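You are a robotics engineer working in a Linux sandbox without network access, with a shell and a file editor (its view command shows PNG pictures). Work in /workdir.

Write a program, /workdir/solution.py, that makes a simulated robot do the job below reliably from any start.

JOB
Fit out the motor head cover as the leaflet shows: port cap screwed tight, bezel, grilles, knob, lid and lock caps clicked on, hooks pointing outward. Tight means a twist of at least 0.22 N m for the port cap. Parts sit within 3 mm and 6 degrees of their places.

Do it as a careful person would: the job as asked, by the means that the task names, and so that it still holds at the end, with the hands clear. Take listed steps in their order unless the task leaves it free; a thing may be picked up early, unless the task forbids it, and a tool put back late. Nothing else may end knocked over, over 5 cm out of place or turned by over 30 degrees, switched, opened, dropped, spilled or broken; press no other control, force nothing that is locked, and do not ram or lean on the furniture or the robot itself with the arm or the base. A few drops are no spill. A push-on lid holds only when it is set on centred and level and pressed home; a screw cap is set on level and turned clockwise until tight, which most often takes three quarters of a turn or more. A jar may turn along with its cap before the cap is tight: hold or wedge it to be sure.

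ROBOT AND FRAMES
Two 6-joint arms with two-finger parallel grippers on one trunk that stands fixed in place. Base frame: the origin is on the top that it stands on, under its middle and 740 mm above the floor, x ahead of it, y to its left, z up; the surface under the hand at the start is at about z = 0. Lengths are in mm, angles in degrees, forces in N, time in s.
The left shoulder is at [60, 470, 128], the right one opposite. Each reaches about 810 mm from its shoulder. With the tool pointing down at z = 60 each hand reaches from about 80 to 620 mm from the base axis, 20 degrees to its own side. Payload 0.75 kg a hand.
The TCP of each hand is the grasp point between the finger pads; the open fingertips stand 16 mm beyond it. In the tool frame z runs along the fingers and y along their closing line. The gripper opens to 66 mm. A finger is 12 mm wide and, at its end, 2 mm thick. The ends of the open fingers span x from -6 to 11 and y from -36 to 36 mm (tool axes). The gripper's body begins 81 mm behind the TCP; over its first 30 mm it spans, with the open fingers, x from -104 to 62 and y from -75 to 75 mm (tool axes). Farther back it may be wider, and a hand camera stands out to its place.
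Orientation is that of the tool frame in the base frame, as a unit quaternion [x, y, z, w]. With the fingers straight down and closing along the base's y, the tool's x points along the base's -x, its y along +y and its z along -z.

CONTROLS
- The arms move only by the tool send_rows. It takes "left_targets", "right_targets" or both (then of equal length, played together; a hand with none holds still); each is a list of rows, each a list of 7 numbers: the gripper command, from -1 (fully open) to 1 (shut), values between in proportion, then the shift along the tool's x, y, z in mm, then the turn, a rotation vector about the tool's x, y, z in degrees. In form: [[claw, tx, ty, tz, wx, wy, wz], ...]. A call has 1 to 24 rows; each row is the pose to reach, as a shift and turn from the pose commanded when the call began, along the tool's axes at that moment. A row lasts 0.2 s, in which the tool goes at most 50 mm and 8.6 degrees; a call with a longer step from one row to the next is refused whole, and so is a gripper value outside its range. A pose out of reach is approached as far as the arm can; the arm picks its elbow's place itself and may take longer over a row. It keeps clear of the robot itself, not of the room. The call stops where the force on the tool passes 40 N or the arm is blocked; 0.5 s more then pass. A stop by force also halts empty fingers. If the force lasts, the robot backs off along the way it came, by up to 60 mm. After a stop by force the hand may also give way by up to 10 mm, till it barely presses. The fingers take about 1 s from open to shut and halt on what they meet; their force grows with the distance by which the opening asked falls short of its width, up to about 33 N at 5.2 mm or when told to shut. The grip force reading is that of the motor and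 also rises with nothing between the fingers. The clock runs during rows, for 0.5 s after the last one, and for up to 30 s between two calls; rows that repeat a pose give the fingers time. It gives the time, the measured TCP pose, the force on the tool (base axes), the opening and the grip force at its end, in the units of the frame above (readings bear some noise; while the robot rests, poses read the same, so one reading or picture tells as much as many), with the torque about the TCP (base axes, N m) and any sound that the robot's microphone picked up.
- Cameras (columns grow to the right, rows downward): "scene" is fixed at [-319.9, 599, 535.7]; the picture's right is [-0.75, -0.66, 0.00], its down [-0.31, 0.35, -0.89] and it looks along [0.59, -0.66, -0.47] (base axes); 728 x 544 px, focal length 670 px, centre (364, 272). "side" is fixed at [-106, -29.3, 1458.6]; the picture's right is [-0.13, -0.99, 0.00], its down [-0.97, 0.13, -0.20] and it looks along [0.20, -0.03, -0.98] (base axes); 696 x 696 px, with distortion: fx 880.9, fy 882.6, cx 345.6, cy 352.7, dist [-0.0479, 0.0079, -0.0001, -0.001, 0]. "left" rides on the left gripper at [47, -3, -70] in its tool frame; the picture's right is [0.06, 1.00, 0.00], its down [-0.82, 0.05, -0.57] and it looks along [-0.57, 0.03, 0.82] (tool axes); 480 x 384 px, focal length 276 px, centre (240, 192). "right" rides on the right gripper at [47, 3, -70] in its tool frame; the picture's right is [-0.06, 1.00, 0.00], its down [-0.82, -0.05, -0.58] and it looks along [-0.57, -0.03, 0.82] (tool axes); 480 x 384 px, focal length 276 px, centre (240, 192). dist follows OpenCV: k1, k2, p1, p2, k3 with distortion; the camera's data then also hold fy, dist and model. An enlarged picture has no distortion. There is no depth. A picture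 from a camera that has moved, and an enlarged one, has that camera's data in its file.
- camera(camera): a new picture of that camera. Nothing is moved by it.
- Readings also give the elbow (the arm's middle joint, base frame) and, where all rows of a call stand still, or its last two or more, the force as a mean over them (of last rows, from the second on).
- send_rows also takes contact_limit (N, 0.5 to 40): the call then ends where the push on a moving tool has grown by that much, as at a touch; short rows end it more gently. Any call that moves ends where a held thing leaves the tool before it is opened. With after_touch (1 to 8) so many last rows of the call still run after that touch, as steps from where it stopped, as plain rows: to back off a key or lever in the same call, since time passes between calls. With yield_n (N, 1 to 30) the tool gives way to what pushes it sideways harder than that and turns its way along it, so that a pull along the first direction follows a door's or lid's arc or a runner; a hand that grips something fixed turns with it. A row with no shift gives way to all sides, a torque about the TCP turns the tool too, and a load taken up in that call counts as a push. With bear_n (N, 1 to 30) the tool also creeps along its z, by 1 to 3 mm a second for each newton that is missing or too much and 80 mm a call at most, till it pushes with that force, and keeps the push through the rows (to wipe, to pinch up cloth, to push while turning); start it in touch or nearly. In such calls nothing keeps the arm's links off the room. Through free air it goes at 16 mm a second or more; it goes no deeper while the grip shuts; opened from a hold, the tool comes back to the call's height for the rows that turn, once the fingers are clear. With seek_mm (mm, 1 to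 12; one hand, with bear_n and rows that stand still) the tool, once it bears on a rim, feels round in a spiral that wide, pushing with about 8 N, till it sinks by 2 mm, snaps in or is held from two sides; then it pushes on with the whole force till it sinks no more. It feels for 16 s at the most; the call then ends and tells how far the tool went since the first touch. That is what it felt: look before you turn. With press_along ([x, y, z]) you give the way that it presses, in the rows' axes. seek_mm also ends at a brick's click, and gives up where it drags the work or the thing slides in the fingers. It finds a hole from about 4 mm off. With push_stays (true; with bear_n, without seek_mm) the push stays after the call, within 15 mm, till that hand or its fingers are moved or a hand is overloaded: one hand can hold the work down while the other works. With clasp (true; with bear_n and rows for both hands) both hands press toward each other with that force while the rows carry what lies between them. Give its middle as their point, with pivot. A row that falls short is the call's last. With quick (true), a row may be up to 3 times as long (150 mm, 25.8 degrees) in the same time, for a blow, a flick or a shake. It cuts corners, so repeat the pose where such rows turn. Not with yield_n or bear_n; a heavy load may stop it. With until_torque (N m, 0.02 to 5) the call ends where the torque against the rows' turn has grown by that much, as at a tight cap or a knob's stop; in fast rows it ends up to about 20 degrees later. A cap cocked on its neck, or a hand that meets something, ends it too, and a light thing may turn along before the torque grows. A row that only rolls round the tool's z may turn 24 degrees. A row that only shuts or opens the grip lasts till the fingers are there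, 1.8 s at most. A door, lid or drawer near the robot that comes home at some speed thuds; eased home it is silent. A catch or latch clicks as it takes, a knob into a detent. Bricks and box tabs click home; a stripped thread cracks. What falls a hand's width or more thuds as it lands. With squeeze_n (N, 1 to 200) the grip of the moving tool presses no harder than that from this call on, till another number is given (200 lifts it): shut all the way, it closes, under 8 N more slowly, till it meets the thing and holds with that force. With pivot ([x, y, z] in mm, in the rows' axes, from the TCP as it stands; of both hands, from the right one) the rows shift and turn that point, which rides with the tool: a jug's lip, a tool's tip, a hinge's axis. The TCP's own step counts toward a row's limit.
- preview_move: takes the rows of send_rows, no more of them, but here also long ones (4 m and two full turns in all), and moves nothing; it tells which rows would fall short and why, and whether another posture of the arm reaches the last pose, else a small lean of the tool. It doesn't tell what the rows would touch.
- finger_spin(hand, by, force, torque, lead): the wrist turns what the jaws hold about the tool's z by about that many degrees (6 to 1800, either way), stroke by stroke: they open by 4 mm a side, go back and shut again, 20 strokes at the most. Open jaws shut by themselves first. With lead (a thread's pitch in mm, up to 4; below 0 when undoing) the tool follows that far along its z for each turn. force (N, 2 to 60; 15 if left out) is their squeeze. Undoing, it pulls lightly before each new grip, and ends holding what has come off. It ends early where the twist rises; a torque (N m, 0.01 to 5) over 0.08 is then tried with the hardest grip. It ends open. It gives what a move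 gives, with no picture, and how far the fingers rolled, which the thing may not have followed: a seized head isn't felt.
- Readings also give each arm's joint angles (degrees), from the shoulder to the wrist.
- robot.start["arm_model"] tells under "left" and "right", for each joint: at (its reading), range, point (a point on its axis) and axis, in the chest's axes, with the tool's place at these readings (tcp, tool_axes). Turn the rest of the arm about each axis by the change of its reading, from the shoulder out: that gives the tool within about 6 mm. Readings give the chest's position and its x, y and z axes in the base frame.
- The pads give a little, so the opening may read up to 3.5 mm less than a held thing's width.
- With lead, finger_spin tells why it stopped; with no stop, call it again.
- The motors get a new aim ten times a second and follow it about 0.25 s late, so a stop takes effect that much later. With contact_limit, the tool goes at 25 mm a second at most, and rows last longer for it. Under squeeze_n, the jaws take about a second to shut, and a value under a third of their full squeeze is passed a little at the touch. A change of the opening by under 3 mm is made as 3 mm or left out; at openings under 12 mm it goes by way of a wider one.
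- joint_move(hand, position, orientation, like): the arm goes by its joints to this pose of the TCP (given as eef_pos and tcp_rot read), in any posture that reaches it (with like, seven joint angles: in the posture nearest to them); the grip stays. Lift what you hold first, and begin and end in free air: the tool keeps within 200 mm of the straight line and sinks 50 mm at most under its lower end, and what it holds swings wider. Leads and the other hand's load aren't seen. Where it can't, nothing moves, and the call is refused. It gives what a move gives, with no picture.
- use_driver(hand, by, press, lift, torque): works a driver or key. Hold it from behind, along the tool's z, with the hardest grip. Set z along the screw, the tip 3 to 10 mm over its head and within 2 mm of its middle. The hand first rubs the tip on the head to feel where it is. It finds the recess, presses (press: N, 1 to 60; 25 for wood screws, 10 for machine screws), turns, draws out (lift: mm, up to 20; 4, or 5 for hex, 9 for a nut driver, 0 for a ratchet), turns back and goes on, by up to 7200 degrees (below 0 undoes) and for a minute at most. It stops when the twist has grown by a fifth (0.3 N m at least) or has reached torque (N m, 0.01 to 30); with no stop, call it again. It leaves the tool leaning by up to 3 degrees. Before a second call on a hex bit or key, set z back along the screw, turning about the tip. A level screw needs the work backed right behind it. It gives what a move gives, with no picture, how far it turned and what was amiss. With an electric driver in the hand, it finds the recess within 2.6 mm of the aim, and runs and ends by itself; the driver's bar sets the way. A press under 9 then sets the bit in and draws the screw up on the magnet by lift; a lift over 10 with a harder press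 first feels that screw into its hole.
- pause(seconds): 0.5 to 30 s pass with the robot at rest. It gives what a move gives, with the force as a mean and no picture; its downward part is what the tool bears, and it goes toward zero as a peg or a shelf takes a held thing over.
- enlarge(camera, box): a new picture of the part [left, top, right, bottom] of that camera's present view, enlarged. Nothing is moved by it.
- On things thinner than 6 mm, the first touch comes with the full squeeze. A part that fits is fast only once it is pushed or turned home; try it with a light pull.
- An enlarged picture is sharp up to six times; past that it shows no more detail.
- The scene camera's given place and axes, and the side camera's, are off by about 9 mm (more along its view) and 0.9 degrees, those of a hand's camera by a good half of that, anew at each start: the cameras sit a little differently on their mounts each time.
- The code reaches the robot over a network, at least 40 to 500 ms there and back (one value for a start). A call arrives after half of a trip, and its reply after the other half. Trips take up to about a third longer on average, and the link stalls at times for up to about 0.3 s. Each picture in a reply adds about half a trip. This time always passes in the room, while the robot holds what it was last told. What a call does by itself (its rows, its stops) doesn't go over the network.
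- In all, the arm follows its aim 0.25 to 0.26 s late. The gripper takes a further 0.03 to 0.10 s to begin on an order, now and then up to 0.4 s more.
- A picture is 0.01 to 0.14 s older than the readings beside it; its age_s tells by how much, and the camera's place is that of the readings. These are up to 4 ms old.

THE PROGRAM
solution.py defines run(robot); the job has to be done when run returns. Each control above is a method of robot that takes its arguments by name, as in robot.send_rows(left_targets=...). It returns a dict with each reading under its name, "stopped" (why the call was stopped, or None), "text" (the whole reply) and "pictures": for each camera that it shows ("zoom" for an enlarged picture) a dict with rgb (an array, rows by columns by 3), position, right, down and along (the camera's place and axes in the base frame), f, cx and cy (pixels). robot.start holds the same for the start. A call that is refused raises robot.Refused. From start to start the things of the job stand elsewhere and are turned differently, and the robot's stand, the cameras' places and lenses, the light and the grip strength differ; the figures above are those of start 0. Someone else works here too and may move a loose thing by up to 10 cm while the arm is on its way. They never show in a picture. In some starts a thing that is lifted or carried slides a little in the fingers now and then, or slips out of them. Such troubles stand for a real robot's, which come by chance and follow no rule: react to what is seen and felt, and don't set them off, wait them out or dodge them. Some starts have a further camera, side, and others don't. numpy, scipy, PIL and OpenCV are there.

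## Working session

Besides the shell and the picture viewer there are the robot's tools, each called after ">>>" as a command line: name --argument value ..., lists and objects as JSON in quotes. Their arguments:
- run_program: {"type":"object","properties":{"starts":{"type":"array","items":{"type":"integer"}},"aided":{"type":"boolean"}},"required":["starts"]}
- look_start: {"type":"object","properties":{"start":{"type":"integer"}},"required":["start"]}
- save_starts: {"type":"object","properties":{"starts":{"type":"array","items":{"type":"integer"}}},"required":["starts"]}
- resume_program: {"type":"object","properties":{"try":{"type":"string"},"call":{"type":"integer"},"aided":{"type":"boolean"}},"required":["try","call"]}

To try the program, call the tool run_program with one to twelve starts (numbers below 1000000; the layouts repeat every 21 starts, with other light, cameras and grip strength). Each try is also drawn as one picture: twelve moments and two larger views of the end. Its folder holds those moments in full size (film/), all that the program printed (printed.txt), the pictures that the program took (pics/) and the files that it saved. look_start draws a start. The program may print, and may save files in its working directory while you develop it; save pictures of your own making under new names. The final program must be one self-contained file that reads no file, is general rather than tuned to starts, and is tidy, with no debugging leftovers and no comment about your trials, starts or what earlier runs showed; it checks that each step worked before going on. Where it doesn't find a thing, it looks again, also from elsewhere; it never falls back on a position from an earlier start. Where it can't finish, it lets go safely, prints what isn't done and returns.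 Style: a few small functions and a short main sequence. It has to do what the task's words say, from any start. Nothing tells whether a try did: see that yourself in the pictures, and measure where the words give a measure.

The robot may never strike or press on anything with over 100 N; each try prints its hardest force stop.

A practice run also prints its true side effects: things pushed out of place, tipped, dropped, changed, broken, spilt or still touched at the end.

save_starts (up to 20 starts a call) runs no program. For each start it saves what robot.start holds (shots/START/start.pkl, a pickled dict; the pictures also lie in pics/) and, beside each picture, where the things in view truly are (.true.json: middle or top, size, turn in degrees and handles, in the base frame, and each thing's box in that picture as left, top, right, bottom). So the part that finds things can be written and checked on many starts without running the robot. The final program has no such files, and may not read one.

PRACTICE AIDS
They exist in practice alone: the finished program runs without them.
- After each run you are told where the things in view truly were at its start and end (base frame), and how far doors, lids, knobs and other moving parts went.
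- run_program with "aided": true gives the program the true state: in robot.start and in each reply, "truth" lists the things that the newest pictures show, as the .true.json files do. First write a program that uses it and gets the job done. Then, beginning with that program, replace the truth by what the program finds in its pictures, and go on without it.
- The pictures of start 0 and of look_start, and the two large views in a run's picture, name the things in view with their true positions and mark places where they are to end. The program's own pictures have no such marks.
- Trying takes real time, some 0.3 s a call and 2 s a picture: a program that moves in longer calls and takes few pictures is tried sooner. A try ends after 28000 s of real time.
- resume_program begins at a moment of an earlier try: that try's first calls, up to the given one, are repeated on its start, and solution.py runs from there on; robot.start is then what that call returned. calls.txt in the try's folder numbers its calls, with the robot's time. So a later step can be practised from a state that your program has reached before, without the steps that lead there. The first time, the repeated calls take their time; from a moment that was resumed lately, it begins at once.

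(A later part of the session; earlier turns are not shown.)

```bash
cd /workdir && cat src/a_geometry.py src/b_models.py
```

```text
"""Fits out the motor head cover with two soft arms, guided by their hand cameras.

Poses are 4 x 4 matrices, lengths mm, angles degrees.  The world's frame lies on the bench under the middle of the
cover, with x toward the port; a part's frame lies in the middle of its foot, with the world's axes when it is fitted.
"""
import functools
import itertools
from dataclasses import dataclass, field

import cv2
import numpy as np
from scipy.optimize import least_squares
from scipy.spatial import ConvexHull
from scipy.spatial.transform import Rotation

norm = np.linalg.norm


# ---------------------------------------------------------------- poses

def shift(x=0., y=0., z=0.):
    pose = np.eye(4)
    pose[:3, 3] = x, y, z
    return pose


def turn(axis, angle):
    i, j = {'x': (1, 2), 'y': (2, 0), 'z': (0, 1)}[axis]
    c, s = np.cos(np.radians(angle)), np.sin(np.radians(angle))
    pose = np.eye(4)
    pose[i, i], pose[i, j], pose[j, i], pose[j, j] = c, -s, s, c
    return pose


def inv(pose):
    out = np.eye(4)
    out[:3, :3] = pose[:3, :3].T
    out[:3, 3] = -pose[:3, 3] @ pose[:3, :3]
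    return out


def to_pose(vector):
    """The pose of a shift and a rotation vector."""
    pose = shift(*vector[:3])
    pose[:3, :3] = cv2.Rodrigues(np.radians(np.asarray(vector[3:], float)))[0]
    return pose


def to_vector(pose):
    return np.r_[pose[:3, 3], Rotation.from_matrix(pose[:3, :3]).as_rotvec(degrees=True)]


def apply(pose, points):
    return np.asarray(points, float) @ pose[:3, :3].T + pose[:3, 3]


def yaw_of(pose):
    return np.degrees(np.arctan2(pose[1, 0] - pose[0, 1], pose[0, 0] + pose[1, 1]))


def tilt_of(pose):
    return np.degrees(np.arccos(np.clip(pose[2, 2], -1, 1)))


def wrap(angle, period=360.):
    return (angle + period / 2) % period - period / 2


def doubt(sigmas, frame=np.eye(4)):
    """Columns of likely small motions, from their sizes along and about the axes of a frame."""
    axes, origin = frame[:3, :3], frame[:3, 3]
    swing = np.radians(np.cross(origin, axes.T).T)
    return np.block([[axes, swing], [np.zeros((3, 3)), axes]]) * np.asarray(sigmas, float)


# ---------------------------------------------------------------- shapes

def rect(dx, dy, z, x=0., y=0.):
    return np.array([[x + i * dx / 2, y + j * dy / 2, z] for i, j in ((1, 1), (-1, 1), (-1, -1), (1, -1))])


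def circle(r, z, x=0., y=0., n=32):
    a = np.arange(n) * 2 * np.pi / n
    r = r * (1 + (np.pi / n) ** 2 / 3)
    return np.c_[x + r * np.cos(a), y + r * np.sin(a), np.full(n, float(z))]


def box(dx, dy, z0, z1, bevel=0., x=0., y=0.):
    b = 2 * bevel
    levels = [(dx - b, dy - b, z0), (dx - b, dy - b, z1)]
    if bevel:
        levels += [(dx - i, dy - b + i, z) for i in (0, b) for z in (z0 + bevel, z1 - bevel)]
    return np.vstack([rect(*level, x, y) for level in levels])


def lathe(*profile, x=0., y=0., n=32):
    return np.vstack([circle(r, z, x, y, n) for r, z in profile])


def planes_of(corners):
    return np.unique(ConvexHull(corners).equations.round(5), axis=0).astype('f4')


def crossing(planes, points, eye):
    """Where the rays from the points (0) to the eye (1) enter and leave a convex body."""
    start = points @ planes[:, :3].T + planes[:, 3]
    rate = planes[:, :3] @ eye + planes[:, 3] - start
    at = -start / np.where(np.abs(rate) < 1e-6, 1e-6, rate)
    return np.where(rate <= -1e-6, at, -9).max(1), np.where(rate > -1e-6, at, 9).min(1)


class Shape:
    """A body as a camera sees it: convex solids with holes that hide things, and edges to look for."""
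    UP = np.array([0., 0., 1.])

    def __init__(self):
        self.solids, self.hulls, self.corners, self.edges = [], [], np.zeros((0, 3)), np.zeros((0, 14))
        self.detail = self      # what it looks like from close by

    def add_edges(self, a, b, left, right, smooth=0., width=0.):
        columns = np.broadcast_arrays(a, b, left, right)
        self.edges = np.vstack([self.edges, np.c_[np.hstack(columns), smooth + 0 * a[:, 0], width + 0 * a[:, 0]]])
        return self

    def solid(self, corners, drawn=True):
        centre = (corners.min(0) + corners.max(0)) / 2
        self.solids.append((planes_of(corners), [], centre, norm(corners - centre, axis=1).max()))
        self.hulls.append(corners)
        self.corners = np.vstack(self.hulls)
        if not drawn:
            return self
        hull = ConvexHull(corners)
        face, side = np.nonzero(hull.neighbors > np.arange(len(hull.simplices))[:, None])
        left, right = hull.equations[face, :3], hull.equations[hull.neighbors[face, side], :3]
        a, b = (corners[hull.simplices[face, (side + k) % 3]] for k in (1, 2))
        flat = (left * right).sum(1)
        real = flat < 0.9999
        return self.add_edges(a[real], b[real], left[real], right[real], flat[real] > 0.92)

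    def hole(self, rim, depth, drawn=True):
        """Cuts a hole down into the last solid."""
        self.solids[-1][1].append(planes_of(np.vstack([rim + self.UP, rim - self.UP * depth])))
        return self.line(rim) if drawn else self

    def line(self, loop, width=0.):
        """A closed line seen from above: a step in colour or, with a width, a bright rim."""
        return self.add_edges(loop, np.roll(loop, -1, 0), self.UP, self.UP, width=width)

    def hides(self, points, eye, margin=-0.1):
        points, eye = points.astype('f4'), eye.astype('f4')
        hidden = np.zeros(len(points), bool)
        rays = (eye - points) / norm(eye - points, axis=1)[:, None]
        grow = np.float32([0, 0, 0, margin])
        for planes, holes, centre, radius in self.solids:
            along = rays @ (centre - eye)
            near = np.nonzero((norm(centre - eye) ** 2 - along ** 2 < (radius + margin + 1) ** 2) & ~hidden)[0]
            if len(near):
                enter, leave = crossing(planes - grow, points[near], eye)
                enter, leave = np.maximum(enter, 0), np.minimum(leave, 1)
                hit = leave > enter
                for hole in holes:
                    first, last = crossing(hole + grow, points[near], eye)
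                    hit &= (first > enter) | (last < leave)
                hidden[near] = hit
        return hidden

    def distance(self, points, most=60.):
        """How far each point is outside at the least, holes taken as filled."""
        gaps = np.full(len(points), most)
        for planes, _, centre, radius in self.solids:
            near = norm(points - centre, axis=1) < radius + most
            gaps[near] = np.minimum(gaps[near], (points[near] @ planes[:, :3].T + planes[:, 3]).max(1))
        return gaps

    def outline(self, eye, spacing):
        """Points on the edges seen from the eye, an angle apart, with the edges' directions and widths."""
        edges = (self.detail if spacing * norm(eye) < 1.6 else self).edges
        a, b, left, right = (edges[:, k:k + 3] for k in (0, 3, 6, 9))
        view = eye - (a + b) / 2
        front, other = (left * view).sum(1) > 0, (right * view).sum(1) > 0
        shown = np.where(edges[:, 12] > 0, front ^ other, front | other)
        length = shown * norm(np.cross(b - a, view), axis=1) / (view * view).sum(1)
        ends = np.cumsum(length)
        marks = np.arange(spacing / 2, ends[-1], spacing)
        k = np.searchsorted(ends, marks)
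        points = b[k] + (a - b)[k] * ((ends[k] - marks) / length[k])[:, None]
        seen = ~self.hides(points, eye)
        k = k[seen]
        return points[seen], (b - a)[k] / norm((b - a)[k], axis=1)[:, None], edges[k, 13]


# ---------------------------------------------------------------- the hand, the cover and the parts

def peg(radius, z0, z1, bevel, **where):
    return lathe((radius, z0), (radius, z1 - bevel), (radius - bevel, z1), **where)


def fluted(radius, height, bevel, depth):
    """A chamfered cap with 24 ribs."""
    shape = Shape().solid(peg(radius - depth / 2, 0, height, bevel))
    shape.detail, shape.solids = Shape(), Shape().solid(peg(radius - depth - .1, 0, height, bevel)).solids
    rings = [circle(r, z, n=48) - circle(depth, 0, n=48) * (np.arange(48) % 2)[:, None]
             for r, z in ((radius, 0), (radius, height - bevel), (radius - bevel, height))]
    outward, across = (np.cross(np.roll(rings[0], -k, 0) - rings[0], Shape.UP)[::k] for k in (1, 2))
    for ring, facing in zip(rings, (outward, outward + Shape.UP * norm(outward[0]), Shape.UP)):
        shape.detail.add_edges(ring, np.roll(ring, -1, 0), facing, facing)
    shape.detail.add_edges(rings[0][::2], rings[1][::2], across, np.roll(across, 1, 0), 1.)
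    return shape


@functools.lru_cache
def fingers(opening):
    tip, root, carriage = rect(10.1, .55, 16, 3.85, .28), rect(35.8, 15.3, -30, .8, 11.85), rect(56, 18.5, -47, 3, 14.8)
    shape = Shape()
    for side in (1, -1):
        shape.solid((np.vstack([tip, root]) + [0, opening / 2, 0]) * [1, side, 1])
        shape.solid((np.vstack([root, carriage, carriage - [0, 0, 12]]) + [0, opening / 2, 0]) * [1, side, 1], False)
    shape.edges = shape.edges[(shape.edges[:, [2, 5]] > 0).any(1)]
    shape.edges[:, 12] = 1
    return shape


def cover_shape():
    shape = Shape().line(circle(134.3, DECK - .5, n=96))
    sockets = [(30.8, 22.8, 9, ROW, 63), (30.8, 22.8, 9, ROW, 35), (30.8, 28.8, 9, ROW, -17), (38.8, 38.8, 9, ROW, -55)]
    for side in (1, -1):
        sockets += [(42.55, 58.5, 10, 52, 62 * side), (25.1, 17.4, 16, 0, 117 * side)]
        shape.solid(lathe((5, DECK), (5, DECK + 17.2), y=80 * side), False)
        shape.solid(lathe((5, DECK + 17.2), (3.8, DECK + 18.7), y=80 * side))
    for dx, dy, height, x, y in sockets:
        shape.solid(box(dx + 2, dy + 2, DECK, DECK + height - .9, 0, x, y), False)
        shape.hole(rect(dx - 2, dy - 2, DECK + height, x, y), height + 1, False)
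        shape.line(rect(dx, dy, DECK + height - .8, x, y), 2.)
    for radius, wall, height, x, y in (7.43, 2., 9, ROW, 11), (15.4, 2.5, 20, 100, 0):
        shape.solid(lathe((radius + wall / 2, DECK), (radius + wall / 2, DECK + height - .9), x=x, y=y, n=16), False)
        shape.line(circle(radius, DECK + height - .65, x, y), wall)
    return shape


def switch_shape():
    shape = Shape().solid(box(28, 20, 0, 22, 1.2))
    for side in (1, -1):
        shape.solid(apply(shift(4.6 * side, 0, 26.4) @ turn('y', -7.5 * side), box(11.6, 15.1, -6, 0, 1.2)))
    return shape


def outlet_shape():
    shape = Shape().solid(box(36, 36, 0, 17, 1.2)).solid(peg(16, 17, 30, 1.2))
    return shape.line(circle(2.45, 30, 0, 9.5, 12)).line(circle(2.45, 30, 0, -9.5, 12))


def grille_shape():
    shape = Shape().solid(box(49.8, 65.7, 0, 23.9))
    for x, width in ((-21.4, 2.6), (-10.88, 3.3), (0, 3.3), (10.88, 3.3), (21.4, 2.6)):
        shape.line(rect(width, 61.5, 24.2, x))
    return shape


def bezel_shape():
    shape = Shape().solid(box(50.4, 162.4, 0, 21))
    for rim in (rect(29, 21, 21, 0, 63), rect(29, 21, 21, 0, 35), circle(6.5, 21, 0, 11, 20),
                circle(5.8, 21, 0, -17, 20), circle(16.7, 21, 0, -55)):
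        shape.hole(rim, 25).line(rim - 2 * Shape.UP)
    return shape


def handle_shape():
    shape = Shape().solid(box(24, 132, 42.3, 60, 3.9))
    for side in (1, -1):
        shape.solid(box(20, 14, 2, 46, 1.5, 0, 58.6 * side))
        shape.solid(box(24, 28, 0, 8, .3, 0, 79 * side)).hole(circle(5.2, 8, 0, 80 * side, 20), 12)
    return shape


@dataclass(eq=False)
class Kind:
    name: str
    shape: Shape
    grip: float         # the height at which the fingers' ends take it
    period: float       # the turn after which it looks the same; 0 for a smooth round part
    paint: int          # its telling colour
    share: float        # how much of it is seen in that colour, at the least
    wall: float = 0.    # the thickness of the wall by which a soft ring is taken

    def __post_init__(self):
        corners = self.shape.corners
        self.width, self.height, self.radius = np.ptp(corners[:, 0]), corners[:, 2].max(), norm(corners[:, :2], axis=1).max()
        self.span, self.round = self.wall or self.width, self.period < 90

    def grasp(self, heading, lean):
        """The tool's pose in the part's frame."""
        tip = 0, (self.width - self.span) / 2, self.grip + 5 * abs(np.sin(np.radians(lean)))
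        return turn('z', heading) @ pointing(tip, 0, lean)


PLAIN, DARK, RED, YELLOW, GREEN, BLUE = range(6)
DECK, ROW = 56., -72.
COVER = cover_shape()
COVER_BODY = Shape().solid(lathe((152, 0), (150, 20), (140, DECK - 4), (135, DECK))).solid(lathe((165, 0), (163, 4)))
POLE = Shape().solid(lathe((56, 0), (56, 45), (38, 110), n=16)).solid(np.vstack([circle(26, 110), circle(60, 700, -140)]))
ARM_BASE = Shape().solid(lathe((104, 0), (104, 20), n=16)).solid(lathe((70, 0), (70, 80), (50, 160), n=16))
ARM_BASE.solid(box(130, 110, 0, 45, 0, -135))
LEAFLET = Shape().solid(np.vstack([rect(192, 425, 0, 96), rect(10, 425, 266, 146)]))
UNSEEN_LEAFLET = Shape().solid(np.vstack([rect(200, 700, 0, 270), rect(50, 700, 290, 330)]))
SEAL = Kind('seal', Shape().solid(lathe((23, 0), (23, 9))).hole(circle(17.4, 9), 12), 4, 0, RED, .35, 5.6)
CAP = Kind('port cap', fluted(22, 22, 1.5, 1), 9, 15, PLAIN, .85)
FILTER = Kind('filter', Shape().solid(box(39.2, 55.3, 0, 20)).line(rect(33.6, 49.5, 20)), 14, 180, GREEN, .12)
GRILLE = Kind('grille', grille_shape(), 12, 180, PLAIN, .3)
RED_SWITCH = Kind('red switch', switch_shape(), 14, 180, RED, .2)
GREEN_SWITCH = Kind('green switch', switch_shape(), 14, 180, GREEN, .2)
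LENS = Kind('lens', Shape().solid(lathe((6, 0), (6, 21.6), (3.6, 24))), 15, 0, YELLOW, .5)
CONTROLLER = Kind('controller', Shape().solid(box(28, 26, 0, 17, 1.2)).solid(peg(5, 17, 22, .8, n=20))
                  .solid(peg(3, 22, 32, .8, n=20)), 12, 180, BLUE, .6)
OUTLET = Kind('outlet', outlet_shape(), 12, 180, PLAIN, .8)
BEZEL = Kind('bezel', bezel_shape(), 11, 360, RED, .6)
KNOB = Kind('knob', fluted(13, 16, 1.5, .83), 7, 15, DARK, .6)
LID = Kind('lid', Shape().solid(peg(19.5, 0, 14, 1.6)), 6, 0, BLUE, .8)
HANDLE = Kind('handle', handle_shape(), 49, 180, RED, .6)
LOCK = Kind('lock cap', Shape().solid(peg(10, 0, 18, 1.6)), 9, 0, GREEN, .8)
HOOK = Kind('hook', Shape().solid(box(22, 14, 0, 42, 1.2)).solid(box(21.9, 22, 35, 41.95, 1.6, 0, -15)), 28, 360, YELLOW, .7)
KINDS = (SEAL, CAP, FILTER, GRILLE, RED_SWITCH, GREEN_SWITCH, LENS, CONTROLLER, OUTLET, BEZEL, KNOB, LID, HANDLE, LOCK, HOOK)
```

```bash
cd /workdir && cat src/d_arm.py
```

```text
# ---------------------------------------------------------------- the arms

DOWN = np.diag([-1., 1., -1., 1.])
TIP = np.array([3.85, 0., 16.])                         # between the fingers' ends, in the tool's frame
AXES = 2, 1, 1, 2, 1, 2
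LIMITS = np.array([[-165, -95, 22, -150, 12, -168], [165, 66, 170, 150, 122, 168]])
STIFFNESS = np.array([2000, 3800, 3800, 800, 1300, 450])  # N mm for each degree that a joint is off its aim
PLAY = np.array([.36, .58, .45, .12, .05, .25])         # how far friction keeps a joint behind its aim
WEIGHTS = np.array([[0, 0, 0], [1030, 0, 3200], [0, 0, 2080], [0, 0, 0], [0, 0, 0], [-100, 0, 450]])  # N mm, link by link
MOUNTS = {'left': to_pose([47.38, -2.8, -70.3, -28.07, -26.46, 83.61]),
          'right': to_pose([47.38, 2.8, -70.3, -26.89, -28.53, 90.23])}


class Trouble(Exception):
    """Something did not go as planned."""


def links(q):
    """The frames of the joints in the shoulder's frame; the last is the tool's."""
    return list(itertools.accumulate((
        turn('z', q[0]), turn('y', q[1]), shift(60, 0, 300) @ turn('y', q[2]), turn('z', q[3]),
        shift(z=300) @ turn('y', q[4]), turn('z', q[5]) @ shift(z=199.75)), np.matmul))


def solve_joints(tool, stretch=1.):
    """The joint angles, elbow up, for a pose in the shoulder's frame; as near as may be where it is too far."""
    wrist, upper, crook = apply(tool, [0, 0, -199.75]), np.hypot(300, 60), np.arctan2(60, 300)
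    bend = np.arccos(np.clip((wrist @ wrist - upper ** 2 - 300 ** 2) / (600 * upper), -1, stretch))
    pitch = np.arctan2(np.hypot(*wrist[:2]), wrist[2]) - np.arctan2(300 * np.sin(bend), upper + 300 * np.cos(bend))
    q = np.degrees([np.arctan2(wrist[1], wrist[0]), pitch - crook, bend + crook])
    rest = turn('y', -q[1] - q[2]) @ turn('z', -q[0]) @ tool
    spins = np.degrees([np.arctan2(rest[1, 2], rest[0, 2]), np.arctan2(rest[2, 1], -rest[2, 0])])
    return np.array([*q, spins[0], tilt_of(rest), spins[1]])


def give(q, force, point, torque=(0, 0, 0)):
    """How far the joints yield to their weight and to a force at a point and a torque, in the shoulder's frame."""
    frames = np.array(links(q))
    weights = np.cumsum((frames[:, :3, :3] @ WEIGHTS[:, :, None])[::-1, :, 0], 0)[::-1]
    torques = np.cross(weights, [0, 0, -1]) + np.cross(point - frames[:, :3, 3], force) + torque
    return (torques * frames[range(6), :3, AXES]).sum(1) / STIFFNESS


def sag(q):
    return give(q, np.zeros(3), np.zeros(3))


def pointing(tip, heading, lean=0., roll=0.):
    """The tool's pose with the fingers' ends at tip, its camera looking toward the heading, the wrist leaning back."""
    return shift(*tip) @ turn('z', heading) @ turn('y', -lean) @ turn('x', roll) @ DOWN @ shift(*-TIP)


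class Arm:
    def __init__(self, robot, hand):
        self.robot, self.hand, self.side = robot, hand, 1 if hand == 'left' else -1
        self.shoulder = shift(60, 470 * self.side, 128)
        self.model = Calibration(self.shoulder, MOUNTS[hand])
        self.claw, self.trim, self.clicked = -1., np.zeros(6), False
        self.view, self.white = Picture(robot.start['pictures'][hand]), np.full(3, 200.)
        self.read(robot.start)
        self.aim = self.q

    def read(self, reply):
        """Takes in the readings; the tool's place refines the joints' angles, which are given more coarsely."""
        q = np.delete(reply[self.hand + '_joint angles'], 2) * np.where(np.equal(AXES, 2), -self.side, 1)
        frames = self.shoulder @ np.array(links(q))
        slopes = np.radians(np.cross(frames[range(6), :3, AXES], frames[-1, :3, 3] - frames[:, :3, 3]))
        self.q = q + np.linalg.pinv(slopes.T) @ (reply[self.hand + '_eef_pos'] - frames[-1, :3, 3])
        self.opening, self.reply = reply[self.hand + '_opening'], reply
        self.clicked |= any(sound in str(reply.get('heard')) for sound in ('snap', 'click'))

    @property
    def tool(self):
        return self.model.tool(self.q)

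    def joints(self, pose):
        return solve_joints(inv(self.model.base) @ pose, .965) - self.model.offsets

    def reaches(self, pose):
        q = self.joints(pose)
        return (q > LIMITS[0]).all() and (q < LIMITS[1]).all() and q[2] + self.model.offsets[2] > 27

    def bearing(self, point):
        way = point[:2] - self.model.base[:2, 3]
        return np.degrees(np.arctan2(way[1], way[0]))

    def reset(self, q):
        """Moves by the joints, after which the commanded pose is known exactly."""
        pose = self.shoulder @ links(q)[-1]
        self.read(self.robot.joint_move(hand=self.hand, position=pose[:3, 3].tolist(),
                                        orientation=Rotation.from_matrix(pose[:3, :3]).as_quat().tolist()))
        self.aim = q

    def send(self, aims, **options):
        """Plays joint aims, one a row, with rows put between those that lie too far apart."""
        steps = []
        for before, after in zip([self.aim, *aims], aims):
            step = to_vector(inv(links(before)[-1]) @ links(after)[-1])
            count = int(max(norm(step[:3]) / 44, norm(step[3:]) / 7.6)) + 1
            steps += list(np.linspace(before, after, count + 1)[1:])
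        for first in range(0, len(steps), 24):
            batch, back = steps[first:first + 24], inv(links(self.aim)[-1])
            rows = [[self.claw, *to_vector(back @ links(q)[-1]).round(4).tolist()] for q in batch]
            self.read(self.robot.send_rows(**{self.hand + '_targets': rows}, **options))
            self.aim = batch[-1]
            if self.reply['stopped'] or 'out of reach' in self.reply['text']:
                self.aim = self.q
                raise Trouble(self.reply['stopped'] or 'a move fell short')

    def aims_along(self, path, least=.15):
        """The aims that make the joints follow a path in spite of their weight and friction."""
        moves = np.diff([self.q, *path], axis=0)
        return [q - sag(q) + self.trim + PLAY * np.tanh(move / least) for q, move in zip(path, moves)]

    def line(self, start, end, step=12.):
        """The joints along a straight line."""
        way = to_vector(inv(start) @ end)
        count = int(max(norm(way[:3]) / step, norm(way[3:]) / 5)) + 1
        return [self.joints(start @ to_pose(way * (k + 1) / count)) for k in range(count)]

    def swing(self, start, end):
        """The joints along an even turn of all of them, eased at both ends."""
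        first, last = self.joints(start), self.joints(end)
        poses = [links(q)[-1] for q in np.linspace(first, last, 6)]
        steps = np.array([to_vector(inv(a) @ b) for a, b in zip(poses, poses[1:])])
        count = int(5 * max(norm(steps[:, :3], axis=1).max() / 40, norm(steps[:, 3:], axis=1).max() / 7)) + 2
        pace = np.r_[.5, np.ones(count - 2), .5]
        return list(first + np.outer(np.cumsum(pace) / pace.sum(), last - first))

    def follow(self, path, **options):
        self.send(self.aims_along(path), **options)

    def steer(self, pose, point, q):
        """Joints that put a point of the tool where a pose has it, while waist and elbow, which stick, stay as in q."""
        q, free = q.copy(), [1, 3, 4, 5]
        for _ in range(3):
            frames = self.model.base @ np.array(links(q + self.model.offsets))
            axes, spot = frames[range(6), :3, AXES], apply(frames[-1], point)
            slopes = np.c_[np.radians(np.cross(axes, spot - frames[:, :3, 3])), axes[:, 2]]
            q[free] += np.linalg.solve(slopes[free].T, np.r_[apply(pose, point) - spot, yaw_of(pose @ inv(frames[-1]))])
        return q

    def ease(self, pose, point=TIP, learning=.6):
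        """Takes one short, exact step, and learns from how the wrist misses it."""
        q = self.steer(pose, point, self.q)
        self.send(self.aims_along([q], .05) * 2)
        self.trim[3:5] += learning * (q - self.q)[3:5].clip(-.3, .3)

    def settle(self, q, size=1.):
        """Shakes the friction out of the joints about these angles, and learns from where they come to rest."""
        shake = size * np.array([.6, 1.3, .6, .3, .3, .5])
        self.send([q - sag(q) + self.trim + shake * k for k in (1.1, -.95, .8, -.7, .6, -.5, .4, 0)])
        self.trim = (self.trim + .5 * (q - self.q)).clip(-1, 1)

    def strain(self, q, force, point, torque=(0, 0, 0)):
        """How far beyond these joint angles to aim so that the tool bears on a point with a force and a torque."""
        back = inv(self.model.base)
        return sag(q) - give(q, -back[:3, :3] @ force, apply(back, point), -back[:3, :3] @ torque)

    def push(self, force, point):
        """Bears down on a point from where the tool stands; with no force, it goes slack."""
        extra = self.strain(self.q, [0, 0, -force], point)
        aim = self.q - sag(self.q) + self.trim + extra + PLAY * np.tanh(2 * extra / PLAY)
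        self.send(list(np.linspace(self.aim, aim, 4)[1:]))

    def rub(self, poses, force, point, **options):
        """Follows poses while bearing down on a point, with allowance for the drag there."""
        path = [self.joints(pose) for pose in poses]
        ways = np.diff([apply(pose @ inv(self.tool), point) for pose in [self.tool, *poses]], axis=0) * [1, 1, 0]
        pushes = force * (.4 * ways / (norm(ways, axis=1)[:, None] + .2) - Shape.UP)
        self.send([aim + self.strain(q, push, point) for aim, q, push in zip(self.aims_along(path, .05), path, pushes)],
                  **options)

    def set_opening(self, opening):
        self.claw = float(np.clip(1 - opening / 33, -1, 1))

    def grip(self, opening, **options):
        self.set_opening(opening)
        self.send([self.aim], **options)

    def look(self, window=None):
        if window is None:
            reply = self.robot.camera(camera=self.hand)
        else:
            reply = self.robot.enlarge(camera=self.hand, box=[int(edge) for edge in window])
        picture = Picture(next(iter(reply['pictures'].values())))
        picture.q = self.q = solve_joints(inv(self.shoulder) @ picture.pose @ inv(MOUNTS[self.hand]))
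        picture.pose, picture.opening = self.model.camera(self.q), round(self.opening, 1)
        picture.fingers, picture.white = (fingers(picture.opening), inv(self.model.mount), 1.), self.white
        return picture


class Calibration:
    """Where an arm's tool and camera truly are: the shoulder's pose, the joints' offsets and the camera's mount."""

    def __init__(self, base, mount, mount_doubt=np.zeros((6, 6))):
        self.first, self.sights, self.values, self.spread = (base, mount, mount_doubt), [], np.zeros(17), np.eye(17)
        self.base, self.offsets, self.mount = self.unpack(self.values)

    def unpack(self, values):
        base, mount, mount_doubt = self.first
        return (base @ to_pose(values[:6] * [25, 25, 3, .6, .6, 6]), np.r_[0, 2.5 * values[6:11]],
                mount @ to_pose(mount_doubt @ values[11:]))

    def tool(self, q):
        return self.base @ links(q + self.offsets)[-1]

    def camera(self, q, values=None):
        base, offsets, mount = self.unpack(self.values if values is None else values)
        return base @ links(q + offsets)[-1] @ mount

    def slopes(self, q):
        """How the world seems to move, seen from a posture, with each value."""
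        camera = self.camera(q)
        return np.array([to_vector(camera @ inv(self.camera(q, self.values + step))) for step in np.eye(17) * 1e-3]).T * 1e3

    def doubt(self, q):
        slopes = self.slopes(q)
        return np.linalg.cholesky(slopes @ self.spread @ slopes.T + np.diag([.5, .5, .5, .03, .03, .03]))

    def learn(self, q, found):
        """Takes in a fit of the cover."""
        floor = doubt([.15] * 3 + [.07] * 3, self.tool(q))
        self.sights.append((q, found.pose, np.linalg.inv(np.linalg.cholesky(found.spread + floor @ floor.T))))
        for _ in range(3 if len(self.sights) < 6 else 1):
            information, push = np.eye(17), -self.values
            for q, seen, whiten in self.sights:
                gap, slopes = whiten @ to_vector(self.camera(q) @ seen), whiten @ self.slopes(q)
                weight = 1 if len(self.sights) < 10 else 1 / max(1, norm(gap) / 4)
                information, push = information + weight * slopes.T @ slopes, push + weight * gap @ slopes
            self.spread = np.linalg.inv(information)
            self.values = self.values + self.spread @ push
        self.base, self.offsets, self.mount = self.unpack(self.values)
```

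```bash
cd /workdir && cat src/c_vision.py src/e_world.py src/f_calibrate.py
```

```text
# ---------------------------------------------------------------- fitting shapes to pictures

class Picture:
    def __init__(self, data):
        self.f, self.centre = data['f'], np.array([data['cx'], data['cy']]) - 0.5
        self.pose = shift(*data['position'])
        self.pose[:3, :3] = Rotation.from_matrix(np.c_[data['right'], data['down'], data['along']]).as_matrix()
        self.rgb = cv2.GaussianBlur(np.asarray(data['rgb'], 'f4'), (0, 0), 0.7)
        self.tone = 100 * np.log(self.rgb + 40)
        self.size = np.array(self.rgb.shape[1::-1])

    def project(self, points):
        """Pixels of points given in the camera's frame."""
        return self.centre + self.f * points[..., :2] / np.maximum(points[..., 2:], 1.)

    def shows(self, pixels, border=3):
        return ((pixels > border) & (pixels < self.size - 1 - border)).all(-1)

    def silhouette(self, bodies, margin=0):
        """The pixels covered by shapes at poses in the camera's frame."""
        mask = np.zeros(self.size[::-1], 'u1')
        for points in (apply(pose, corners) for shape, pose, *_ in bodies for corners in shape.hulls):
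            if (points[:, 2] > 15).sum() > 2:
                cv2.fillConvexPoly(mask, cv2.convexHull(self.project(points).clip(-2e4, 2e4).round().astype('i4')), 1)
        return cv2.dilate(mask, np.ones((2 * margin + 1,) * 2)) > 0

    def paint(self):
        """The colour of each pixel, from PLAIN to BLUE."""
        hue, purity, value = cv2.split(cv2.cvtColor((self.rgb / self.white).astype('f4'), cv2.COLOR_RGB2HSV))
        colour = np.array([RED, YELLOW, GREEN, BLUE, RED])[np.digitize(hue, (24, 90, 175, 280))]
        return np.where((purity > .3) & (purity * value > .12), colour, np.where(value < .55, DARK, PLAIN))

    def grain(self):
        """The edges as vectors at twice their normal's angle, 0 to 1 long."""
        down, across = np.gradient(self.tone, axis=(0, 1))
        doubled = ((across + 1j * down) ** 2).mean(2)
        doubled /= np.abs(doubled) + 16
        return np.dstack([doubled.real, doubled.imag]).astype('f4')

    def edges_near(self, pixels, normals, widths, reach, keep=6):
        """Offsets and strengths (0 to 1) of the clearest steps or bright rims across each pixel."""
        steps = np.arange(-reach - 8, reach + 9, dtype=float)
        line = pixels[:, None] + steps[:, None] * normals[:, None]
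        aside = 1.5 * normals[:, None, ::-1] * [1, -1]
        before, middle, after = (sample(self.tone, line + k * aside) for k in (-1, 0, 1))
        slope = np.gradient((before + middle + after) / 3, axis=1)
        signal = np.sqrt(3 * slope.var(2) + slope.mean(2) ** 2)
        skew = np.sqrt(((after - before) ** 2).mean(2)) / 3
        rims = np.nonzero(widths > 0)[0]
        if len(rims):
            rise = np.ascontiguousarray(slope[rims].mean(2))
            grid = np.stack(np.meshgrid(np.arange(len(steps)), np.arange(len(rims))), -1)
            half = np.clip(widths[rims] / 2, 1.2, 7)[:, None, None] * [1, 0]
            signal[rims] = np.sqrt(sample(rise, grid - half).clip(0) * (-sample(rise, grid + half)).clip(0))
        low, peak, high = signal[:, 7:-9], signal[:, 8:-8], signal[:, 9:-7]
        clear = (peak - 1.5 * skew[:, 8:-8] - 0.3).clip(0) * ((peak > low) & (peak >= high))
        offsets = steps[8:-8] + ((high - low) / (2 * np.maximum(2 * peak - low - high, 1e-6))).clip(-.5, .5)
        best = np.argsort(-clear, axis=1)[:, :keep]
        clear = np.take_along_axis(clear, best, 1)
        return np.take_along_axis(offsets, best, 1).astype('f4'), (clear / (clear + 2.5)).astype('f4')


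def sample(image, pixels):
    return cv2.remap(image, np.asarray(pixels, 'f4'), None, cv2.INTER_LINEAR, borderMode=cv2.BORDER_REPLICATE)


def in_view(picture, points, blockers):
    """Which points of the camera's frame lie in the picture and behind none of the (shape, pose, margin) blockers."""
    seen = picture.shows(picture.project(points)) & (points[:, 2] > 15)
    for shape, pose, margin in blockers:
        back = inv(pose)
        seen[seen] = ~shape.hides(apply(back, points[seen]), back[:3, 3], margin)
    return seen


def trace(picture, shape, pose, blockers, most=500):
    """A shape's visible edge points: pixels, normals, widths, and how they move across with a motion of the shape."""
    points, along, widths = shape.outline(inv(pose)[:3, 3], 2.5 / picture.f)
    seen = np.nonzero(picture.shows(picture.project(apply(pose, points))))[0]
    seen = seen[::len(seen) // (2 * most) + 1]
    seen = seen[in_view(picture, apply(pose, points[seen]), blockers)]
    seen = seen[np.linspace(0, len(seen) - 1, min(most, len(seen))).astype(int)]
    points, spots = points[seen], apply(pose, points[seen])
    across = np.cross(spots, along[seen] @ pose[:3, :3].T)
    across /= np.maximum(norm(across[:, :2], axis=1), 1e-9)[:, None]
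    pull = across @ pose[:3, :3] * (picture.f / spots[:, 2:])
    slopes = np.c_[pull, np.radians(np.cross(points, pull))]
    return picture.project(spots), across[:, :2], widths[seen] * norm(pull, axis=1), slopes


@dataclass
class Fit:
    pose: np.ndarray
    score: float = 0.       # the share of the visible edges that the picture bears out
    count: int = 0          # how many edge points were visible
    spread: np.ndarray = field(default_factory=lambda: 1e4 * np.eye(6))


def match(slopes, offsets, strengths, guesses, origin, blurs):
    """Slides each guess toward the edges near it; gives the best one, its score and its information matrix."""
    slopes, unit = slopes.astype('f4'), np.eye(slopes.shape[1])
    worth = min(1., 60 / len(slopes))
    for blur in blurs:
        gaps = offsets - (guesses.astype('f4') @ slopes.T)[..., None]
        belief = strengths * np.exp(gaps * gaps * np.float32(-0.5 / blur ** 2))
        total = belief.sum(2) + 1e-9
        weight = total / (total + 0.25) * (worth / (0.6 * blur) ** 2)
        information = (slopes.T * weight[:, None]) @ slopes + unit
        push = (weight * (belief * gaps).sum(2) / total) @ slopes - (guesses + origin)
        guesses = guesses + np.linalg.solve(information, push[..., None])[..., 0]
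    scores = belief.max(2).mean(1)
    best = np.argmax(scores - 0.003 * ((guesses + origin) ** 2).sum(1))
    return guesses[best], float(scores[best]), information[best]


def fit(picture, shape, pose, motions, blockers=(), tries=40):
    """Refines a shape's pose in the camera's frame; motions (see doubt) tell how far it may be off."""
    found, moved = Fit(pose), np.zeros(motions.shape[1])
    for stage in range(3):
        pixels, normals, widths, slopes = trace(picture, shape, found.pose, blockers, (160, 260, 500)[stage])
        if len(pixels) < 12:
            return Fit(pose)
        slopes = slopes @ motions
        scatter = np.sqrt((slopes ** 2).sum(1).mean()) + 1e-6
        wide = (min(scatter, 18.), min(scatter, 2.5), 0.)[stage]
        guesses = np.random.default_rng(stage).normal(size=((tries, tries // 2 + 1, 1)[stage], len(moved)))
        if stage == 1:
            guesses = guesses @ np.linalg.cholesky(np.linalg.inv(information)).T
        guesses *= wide / (np.sqrt(((guesses @ slopes.T) ** 2).mean()) + 1e-9)
        guesses[0] = 0
        blurs = np.geomspace(*((max(wide / 2, 1.5), 1.2, 10), (1.3, 0.8, 6), (0.9, 0.7, 6))[stage])
        offsets, strengths = picture.edges_near(pixels, normals, widths, int(2.5 * wide) + 4, (6, 4, 3)[stage])
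        step, score, information = match(slopes, offsets, strengths, guesses, moved, blurs)
        moved = moved + step
        found = Fit(found.pose @ screw(motions @ step), score, len(pixels),
                    motions @ np.linalg.solve(information, motions.T))
    return found


def screw(motion):
    """The pose that a steady motion (shift and turn at once) leads to."""
    pose = to_pose(motion)
    pose[:3, 3] = to_pose(motion / 2)[:3, :3] @ motion[:3]
    return pose


# ---------------------------------------------------------------- moving among things

@dataclass(eq=False)
class Thing:
    kind: Kind
    pose: np.ndarray
    fitted: bool = False


@functools.lru_cache
def hand_balls(opening):
    """The hand as balls (x, y, z, radius) in the tool's frame."""
    balls = [(0, y, -108, 28) for y in range(-50, 51, 25)] + [(-45, 0, -108, 28), (-78, 0, -108, 30), (50, 0, -84, 18),
                                                              (35, 0, -110, 28), (0, 0, -150, 38), (0, 0, -200, 38)]
    for z in (16, 11, 5, -2, -10, -20, -30, -45, -60, -75):
        x0, x1, y0, y1 = (np.interp(z, (-47, -30, 16), edge) for edge in
                          ((-25, -17.1, -1.2), (31, 18.7, 8.9), (5.5, 4.2, 0), (24, 19.5, 2)))
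        balls += [(x, side * (y + opening / 2), z, 0)
                  for x in np.linspace(x0, x1, 4) for y in (y0, y1) for side in (1, -1)]
    return np.array(balls, float)


class World:
    """What is known of the things on the bench."""

    def __init__(self):
        self.things = []
        self.fixtures = {'cover': (COVER_BODY, np.eye(4)), 'sockets': (COVER, np.eye(4)),
                         'leaflet': (UNSEEN_LEAFLET, np.eye(4))}

    def bodies(self, but=None):
        return [*self.fixtures.values(), *((thing.kind.shape, thing.pose) for thing in self.things if thing is not but)]

    def clearance(self, points, radii=0., but=None):
        return min((shape.distance(apply(inv(pose), points), 70.) - radii).min() for shape, pose in self.bodies(but))

    def hand_clearance(self, tool, opening, but=None):
        balls = hand_balls(round(opening))
        return self.clearance(apply(tool, balls[:, :3]), balls[:, 3], but)


def raised(pose, height):
    return shift(z=max(0., height - apply(pose, TIP)[2])) @ pose


def route(arm, world, goal, opening, load=None, grasp=None, margin=12.):
    """The lowest path, straight up, across and straight down, on which the hand and its load keep clear."""
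    start, best = arm.tool, (-np.inf, [])
    for height in range(int(min(apply(start, TIP)[2], apply(goal, TIP)[2])), 330, 15):
        first, last = raised(start, height), raised(goal, height)
        across, room = arm.swing(first, last), np.inf
        for q in np.linspace(arm.joints(first), across[-1], 2 * len(across) + 1):
            tool = arm.model.tool(q)
            room = min(room, world.hand_clearance(tool, opening, load), apply(tool, TIP)[2])
            if load:
                points = apply(tool @ inv(grasp), load.kind.shape.corners)
                room = min(room, world.clearance(points, 0, load), points[:, 2].min())
            if room < min(best[0], margin):
                break
        if room > best[0] + 1 or room >= margin:
            best = room, arm.line(start, first, 20)[:-1] + [arm.joints(first)] + across + arm.line(last, goal, 20)
        if room >= margin:
            break
    return best[1]


# ---------------------------------------------------------------- finding out where the hands truly are

def fit_mount(pictures, mount):
    """The camera's pose in the tool's frame and the doubt left in it, from pictures of the fingers."""
    motions = doubt([2.5, 3, 4.3, .4, .4, .4], mount)
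    pose, moved = inv(mount), np.zeros(6)
    for reach, tries, blurs in (50, 150, (9, 1.5)), (8, 1, (2, 1)), (5, 1, (1.2, .8)):
        parts = []
        for picture in pictures:
            pixels, normals, widths, slopes = trace(picture, fingers(picture.opening), pose, (), 90)
            offsets, strengths = picture.edges_near(pixels, normals, widths, reach)
            parts.append((slopes @ motions, offsets, strengths ** 3))
        guesses = np.random.default_rng(0).normal(size=(tries, 6)) * (np.arange(tries) > 0)[:, None]
        step, score, information = match(*map(np.vstack, zip(*parts)), guesses, moved, np.geomspace(*blurs, 14))
        pose, moved = pose @ screw(motions @ step), moved + step
    left = np.diag([2.5, 3, 4.3, .4, .4, .4]) @ np.linalg.cholesky(np.linalg.inv(information))
    return inv(pose), 1.5 * left, score


def bench_colour(picture):
    light = picture.rgb.mean(2)
    return np.median(picture.rgb[(light >= np.percentile(light, 50)) & (light <= np.percentile(light, 85))], 0)


def dark_disc(picture):
    """The middle of the dark round patch on the bench that is most like the cover, with the robot's base as the world."""
    grid = np.stack(np.meshgrid(np.arange(-100, 750, 5.), np.arange(-500, 500, 5.), [DECK - 12], indexing='ij'), -1)[:, :, 0]
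    points = apply(inv(picture.pose), grid.reshape(-1, 3))
    seen = in_view(picture, points, [picture.fingers]).reshape(grid.shape[:2])
    tone = sample(picture.tone, picture.project(points).reshape(*grid.shape[:2], 2)).max(2)
    dark = np.tanh((np.percentile(tone[seen], 75) - 25 - tone) / 15) * seen
    radius = np.hypot(*np.mgrid[-200:201:5, -200:201:5])
    votes = cv2.filter2D(dark, -1, 1. * (radius < 145) - (np.abs(radius - 180) < 20), borderType=cv2.BORDER_CONSTANT)
    votes[norm(grid[..., :2] - [320, 0], axis=2) > 260] = -np.inf
    return grid.reshape(-1, 3)[votes.argmax(), :2]


def fit_cover(picture, guesses, motions, enough=.5):
    """The best fit of the cover from a run of guesses, ending early at one that is good enough."""
    best = Fit(np.eye(4))
    for guess in guesses:
        found = fit(picture, COVER, guess, motions, [picture.fingers], 80)
        while found.score > best.score + .01:
            best, found = found, fit(picture, COVER, found.pose, motions * .7, [picture.fingers], 80)
        if best.score > enough:
            break
    return best


def polar(arm, bearing, radius, height, lean):
    """A pose of the tool by its place round the shoulder; a positive bearing leads toward the other arm."""
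    return arm.model.base @ turn('z', -arm.side * bearing) @ pointing([radius, 0, height - 128], 0, lean)


def calibrate_mount(arm):
    for bearing in (5, 25, 45):
        arm.follow(arm.swing(arm.tool, polar(arm, bearing, 270, 200, -25)))
        pictures = []
        for opening in (6, 30, 66):
            arm.grip(opening)
            pictures.append(arm.look())
        mount, mount_doubt, score = fit_mount(pictures, MOUNTS[arm.hand])
        if score > .35:
            arm.model, arm.white = Calibration(arm.shoulder, mount, mount_doubt), bench_colour(pictures[-1])
            return
    raise Trouble('the fingers cannot be made out in the hand camera')


def find_cover(arm):
    """Puts the arm's model into the cover's frame."""
    scatter = np.random.default_rng(0).normal(size=(90, 3)) * np.linspace([8, 8, 8], [30, 30, 25], 90)
    for bearing, radius in (60, 330), (48, 330), (72, 300), (60, 240):
        arm.follow(arm.swing(arm.tool, polar(arm, bearing, radius, 260, -5)))
        picture = arm.look()
        middle = inv(picture.pose) @ shift(*dark_disc(picture))
        found = fit_cover(picture, (middle @ shift(x, y) @ turn('z', yaw) for x, y, yaw in scatter),
                          doubt([8, 8, 8, 2, 2, 5], shift(z=DECK)))
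        if found.score > .4:
            cover = picture.pose @ found.pose
            level = shift(*cover[:2, 3]) @ turn('z', yaw_of(cover))
            arm.model = Calibration(inv(level) @ arm.shoulder, *arm.model.first[1:])
            arm.model.learn(picture.q, found)
            return
    raise Trouble('the cover was not found')


def sight_cover(arm, picture, blockers=()):
    """Improves the arm's model by what a picture shows of the cover, and gives the fit."""
    found = fit(picture, COVER, inv(picture.pose), arm.model.doubt(picture.q), [picture.fingers, *blockers], 120)
    if found.score > .42 and found.count > 150:
        arm.model.learn(picture.q, found)
    return found


def calibrate_joints(arm, world):
    """Looks at the cover from the postures that tell most about the joints' offsets."""
    random, views = np.random.default_rng(1), []
    for x, y, distance, heading, lean, roll in random.uniform(*np.array([[-70, -70, 170, -75, -25, -25],
                                                                         [70, 70, 280, 75, 30, 25]]), (3000, 6)):
        tool = pointing([0, 0, 0], arm.bearing(np.zeros(2)) + heading, lean, roll)
        tool = shift(*[x, y, DECK] - apply(tool @ arm.model.mount, [0, -.15 * distance, distance])) @ tool
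        if len(views) < 120 and arm.reaches(tool) and apply(tool, TIP)[2] > 130 and world.hand_clearance(tool, 66) > 30:
            views.append((tool, np.linalg.solve(doubt([.2] * 3 + [.1] * 3, tool), arm.model.slopes(arm.joints(tool)))))
    for _ in range(min(16, len(views))):
        gains = [np.linalg.slogdet(np.eye(6) + slopes @ arm.model.spread @ slopes.T)[1] for _, slopes in views]
        tool, _ = views.pop(np.argsort(gains)[-1 if len(arm.model.sights) > 1 else len(gains) // 8])
        arm.follow(route(arm, world, tool, 66, margin=25))
        sight_cover(arm, arm.look())
        if len(arm.model.sights) == 9:
            return
    raise Trouble('the cover could not be measured')


def calibrate(arm, world):
    find_cover(arm)
    for refine in (True, False):
        stand = shift(*arm.model.base[:2, 3]) @ turn('z', yaw_of(arm.model.base))
        world.fixtures[arm.hand] = ARM_BASE, stand
        world.fixtures['pole'] = POLE, stand @ shift(*-arm.shoulder[:2, 3])
        if refine:
            calibrate_joints(arm, world)
```

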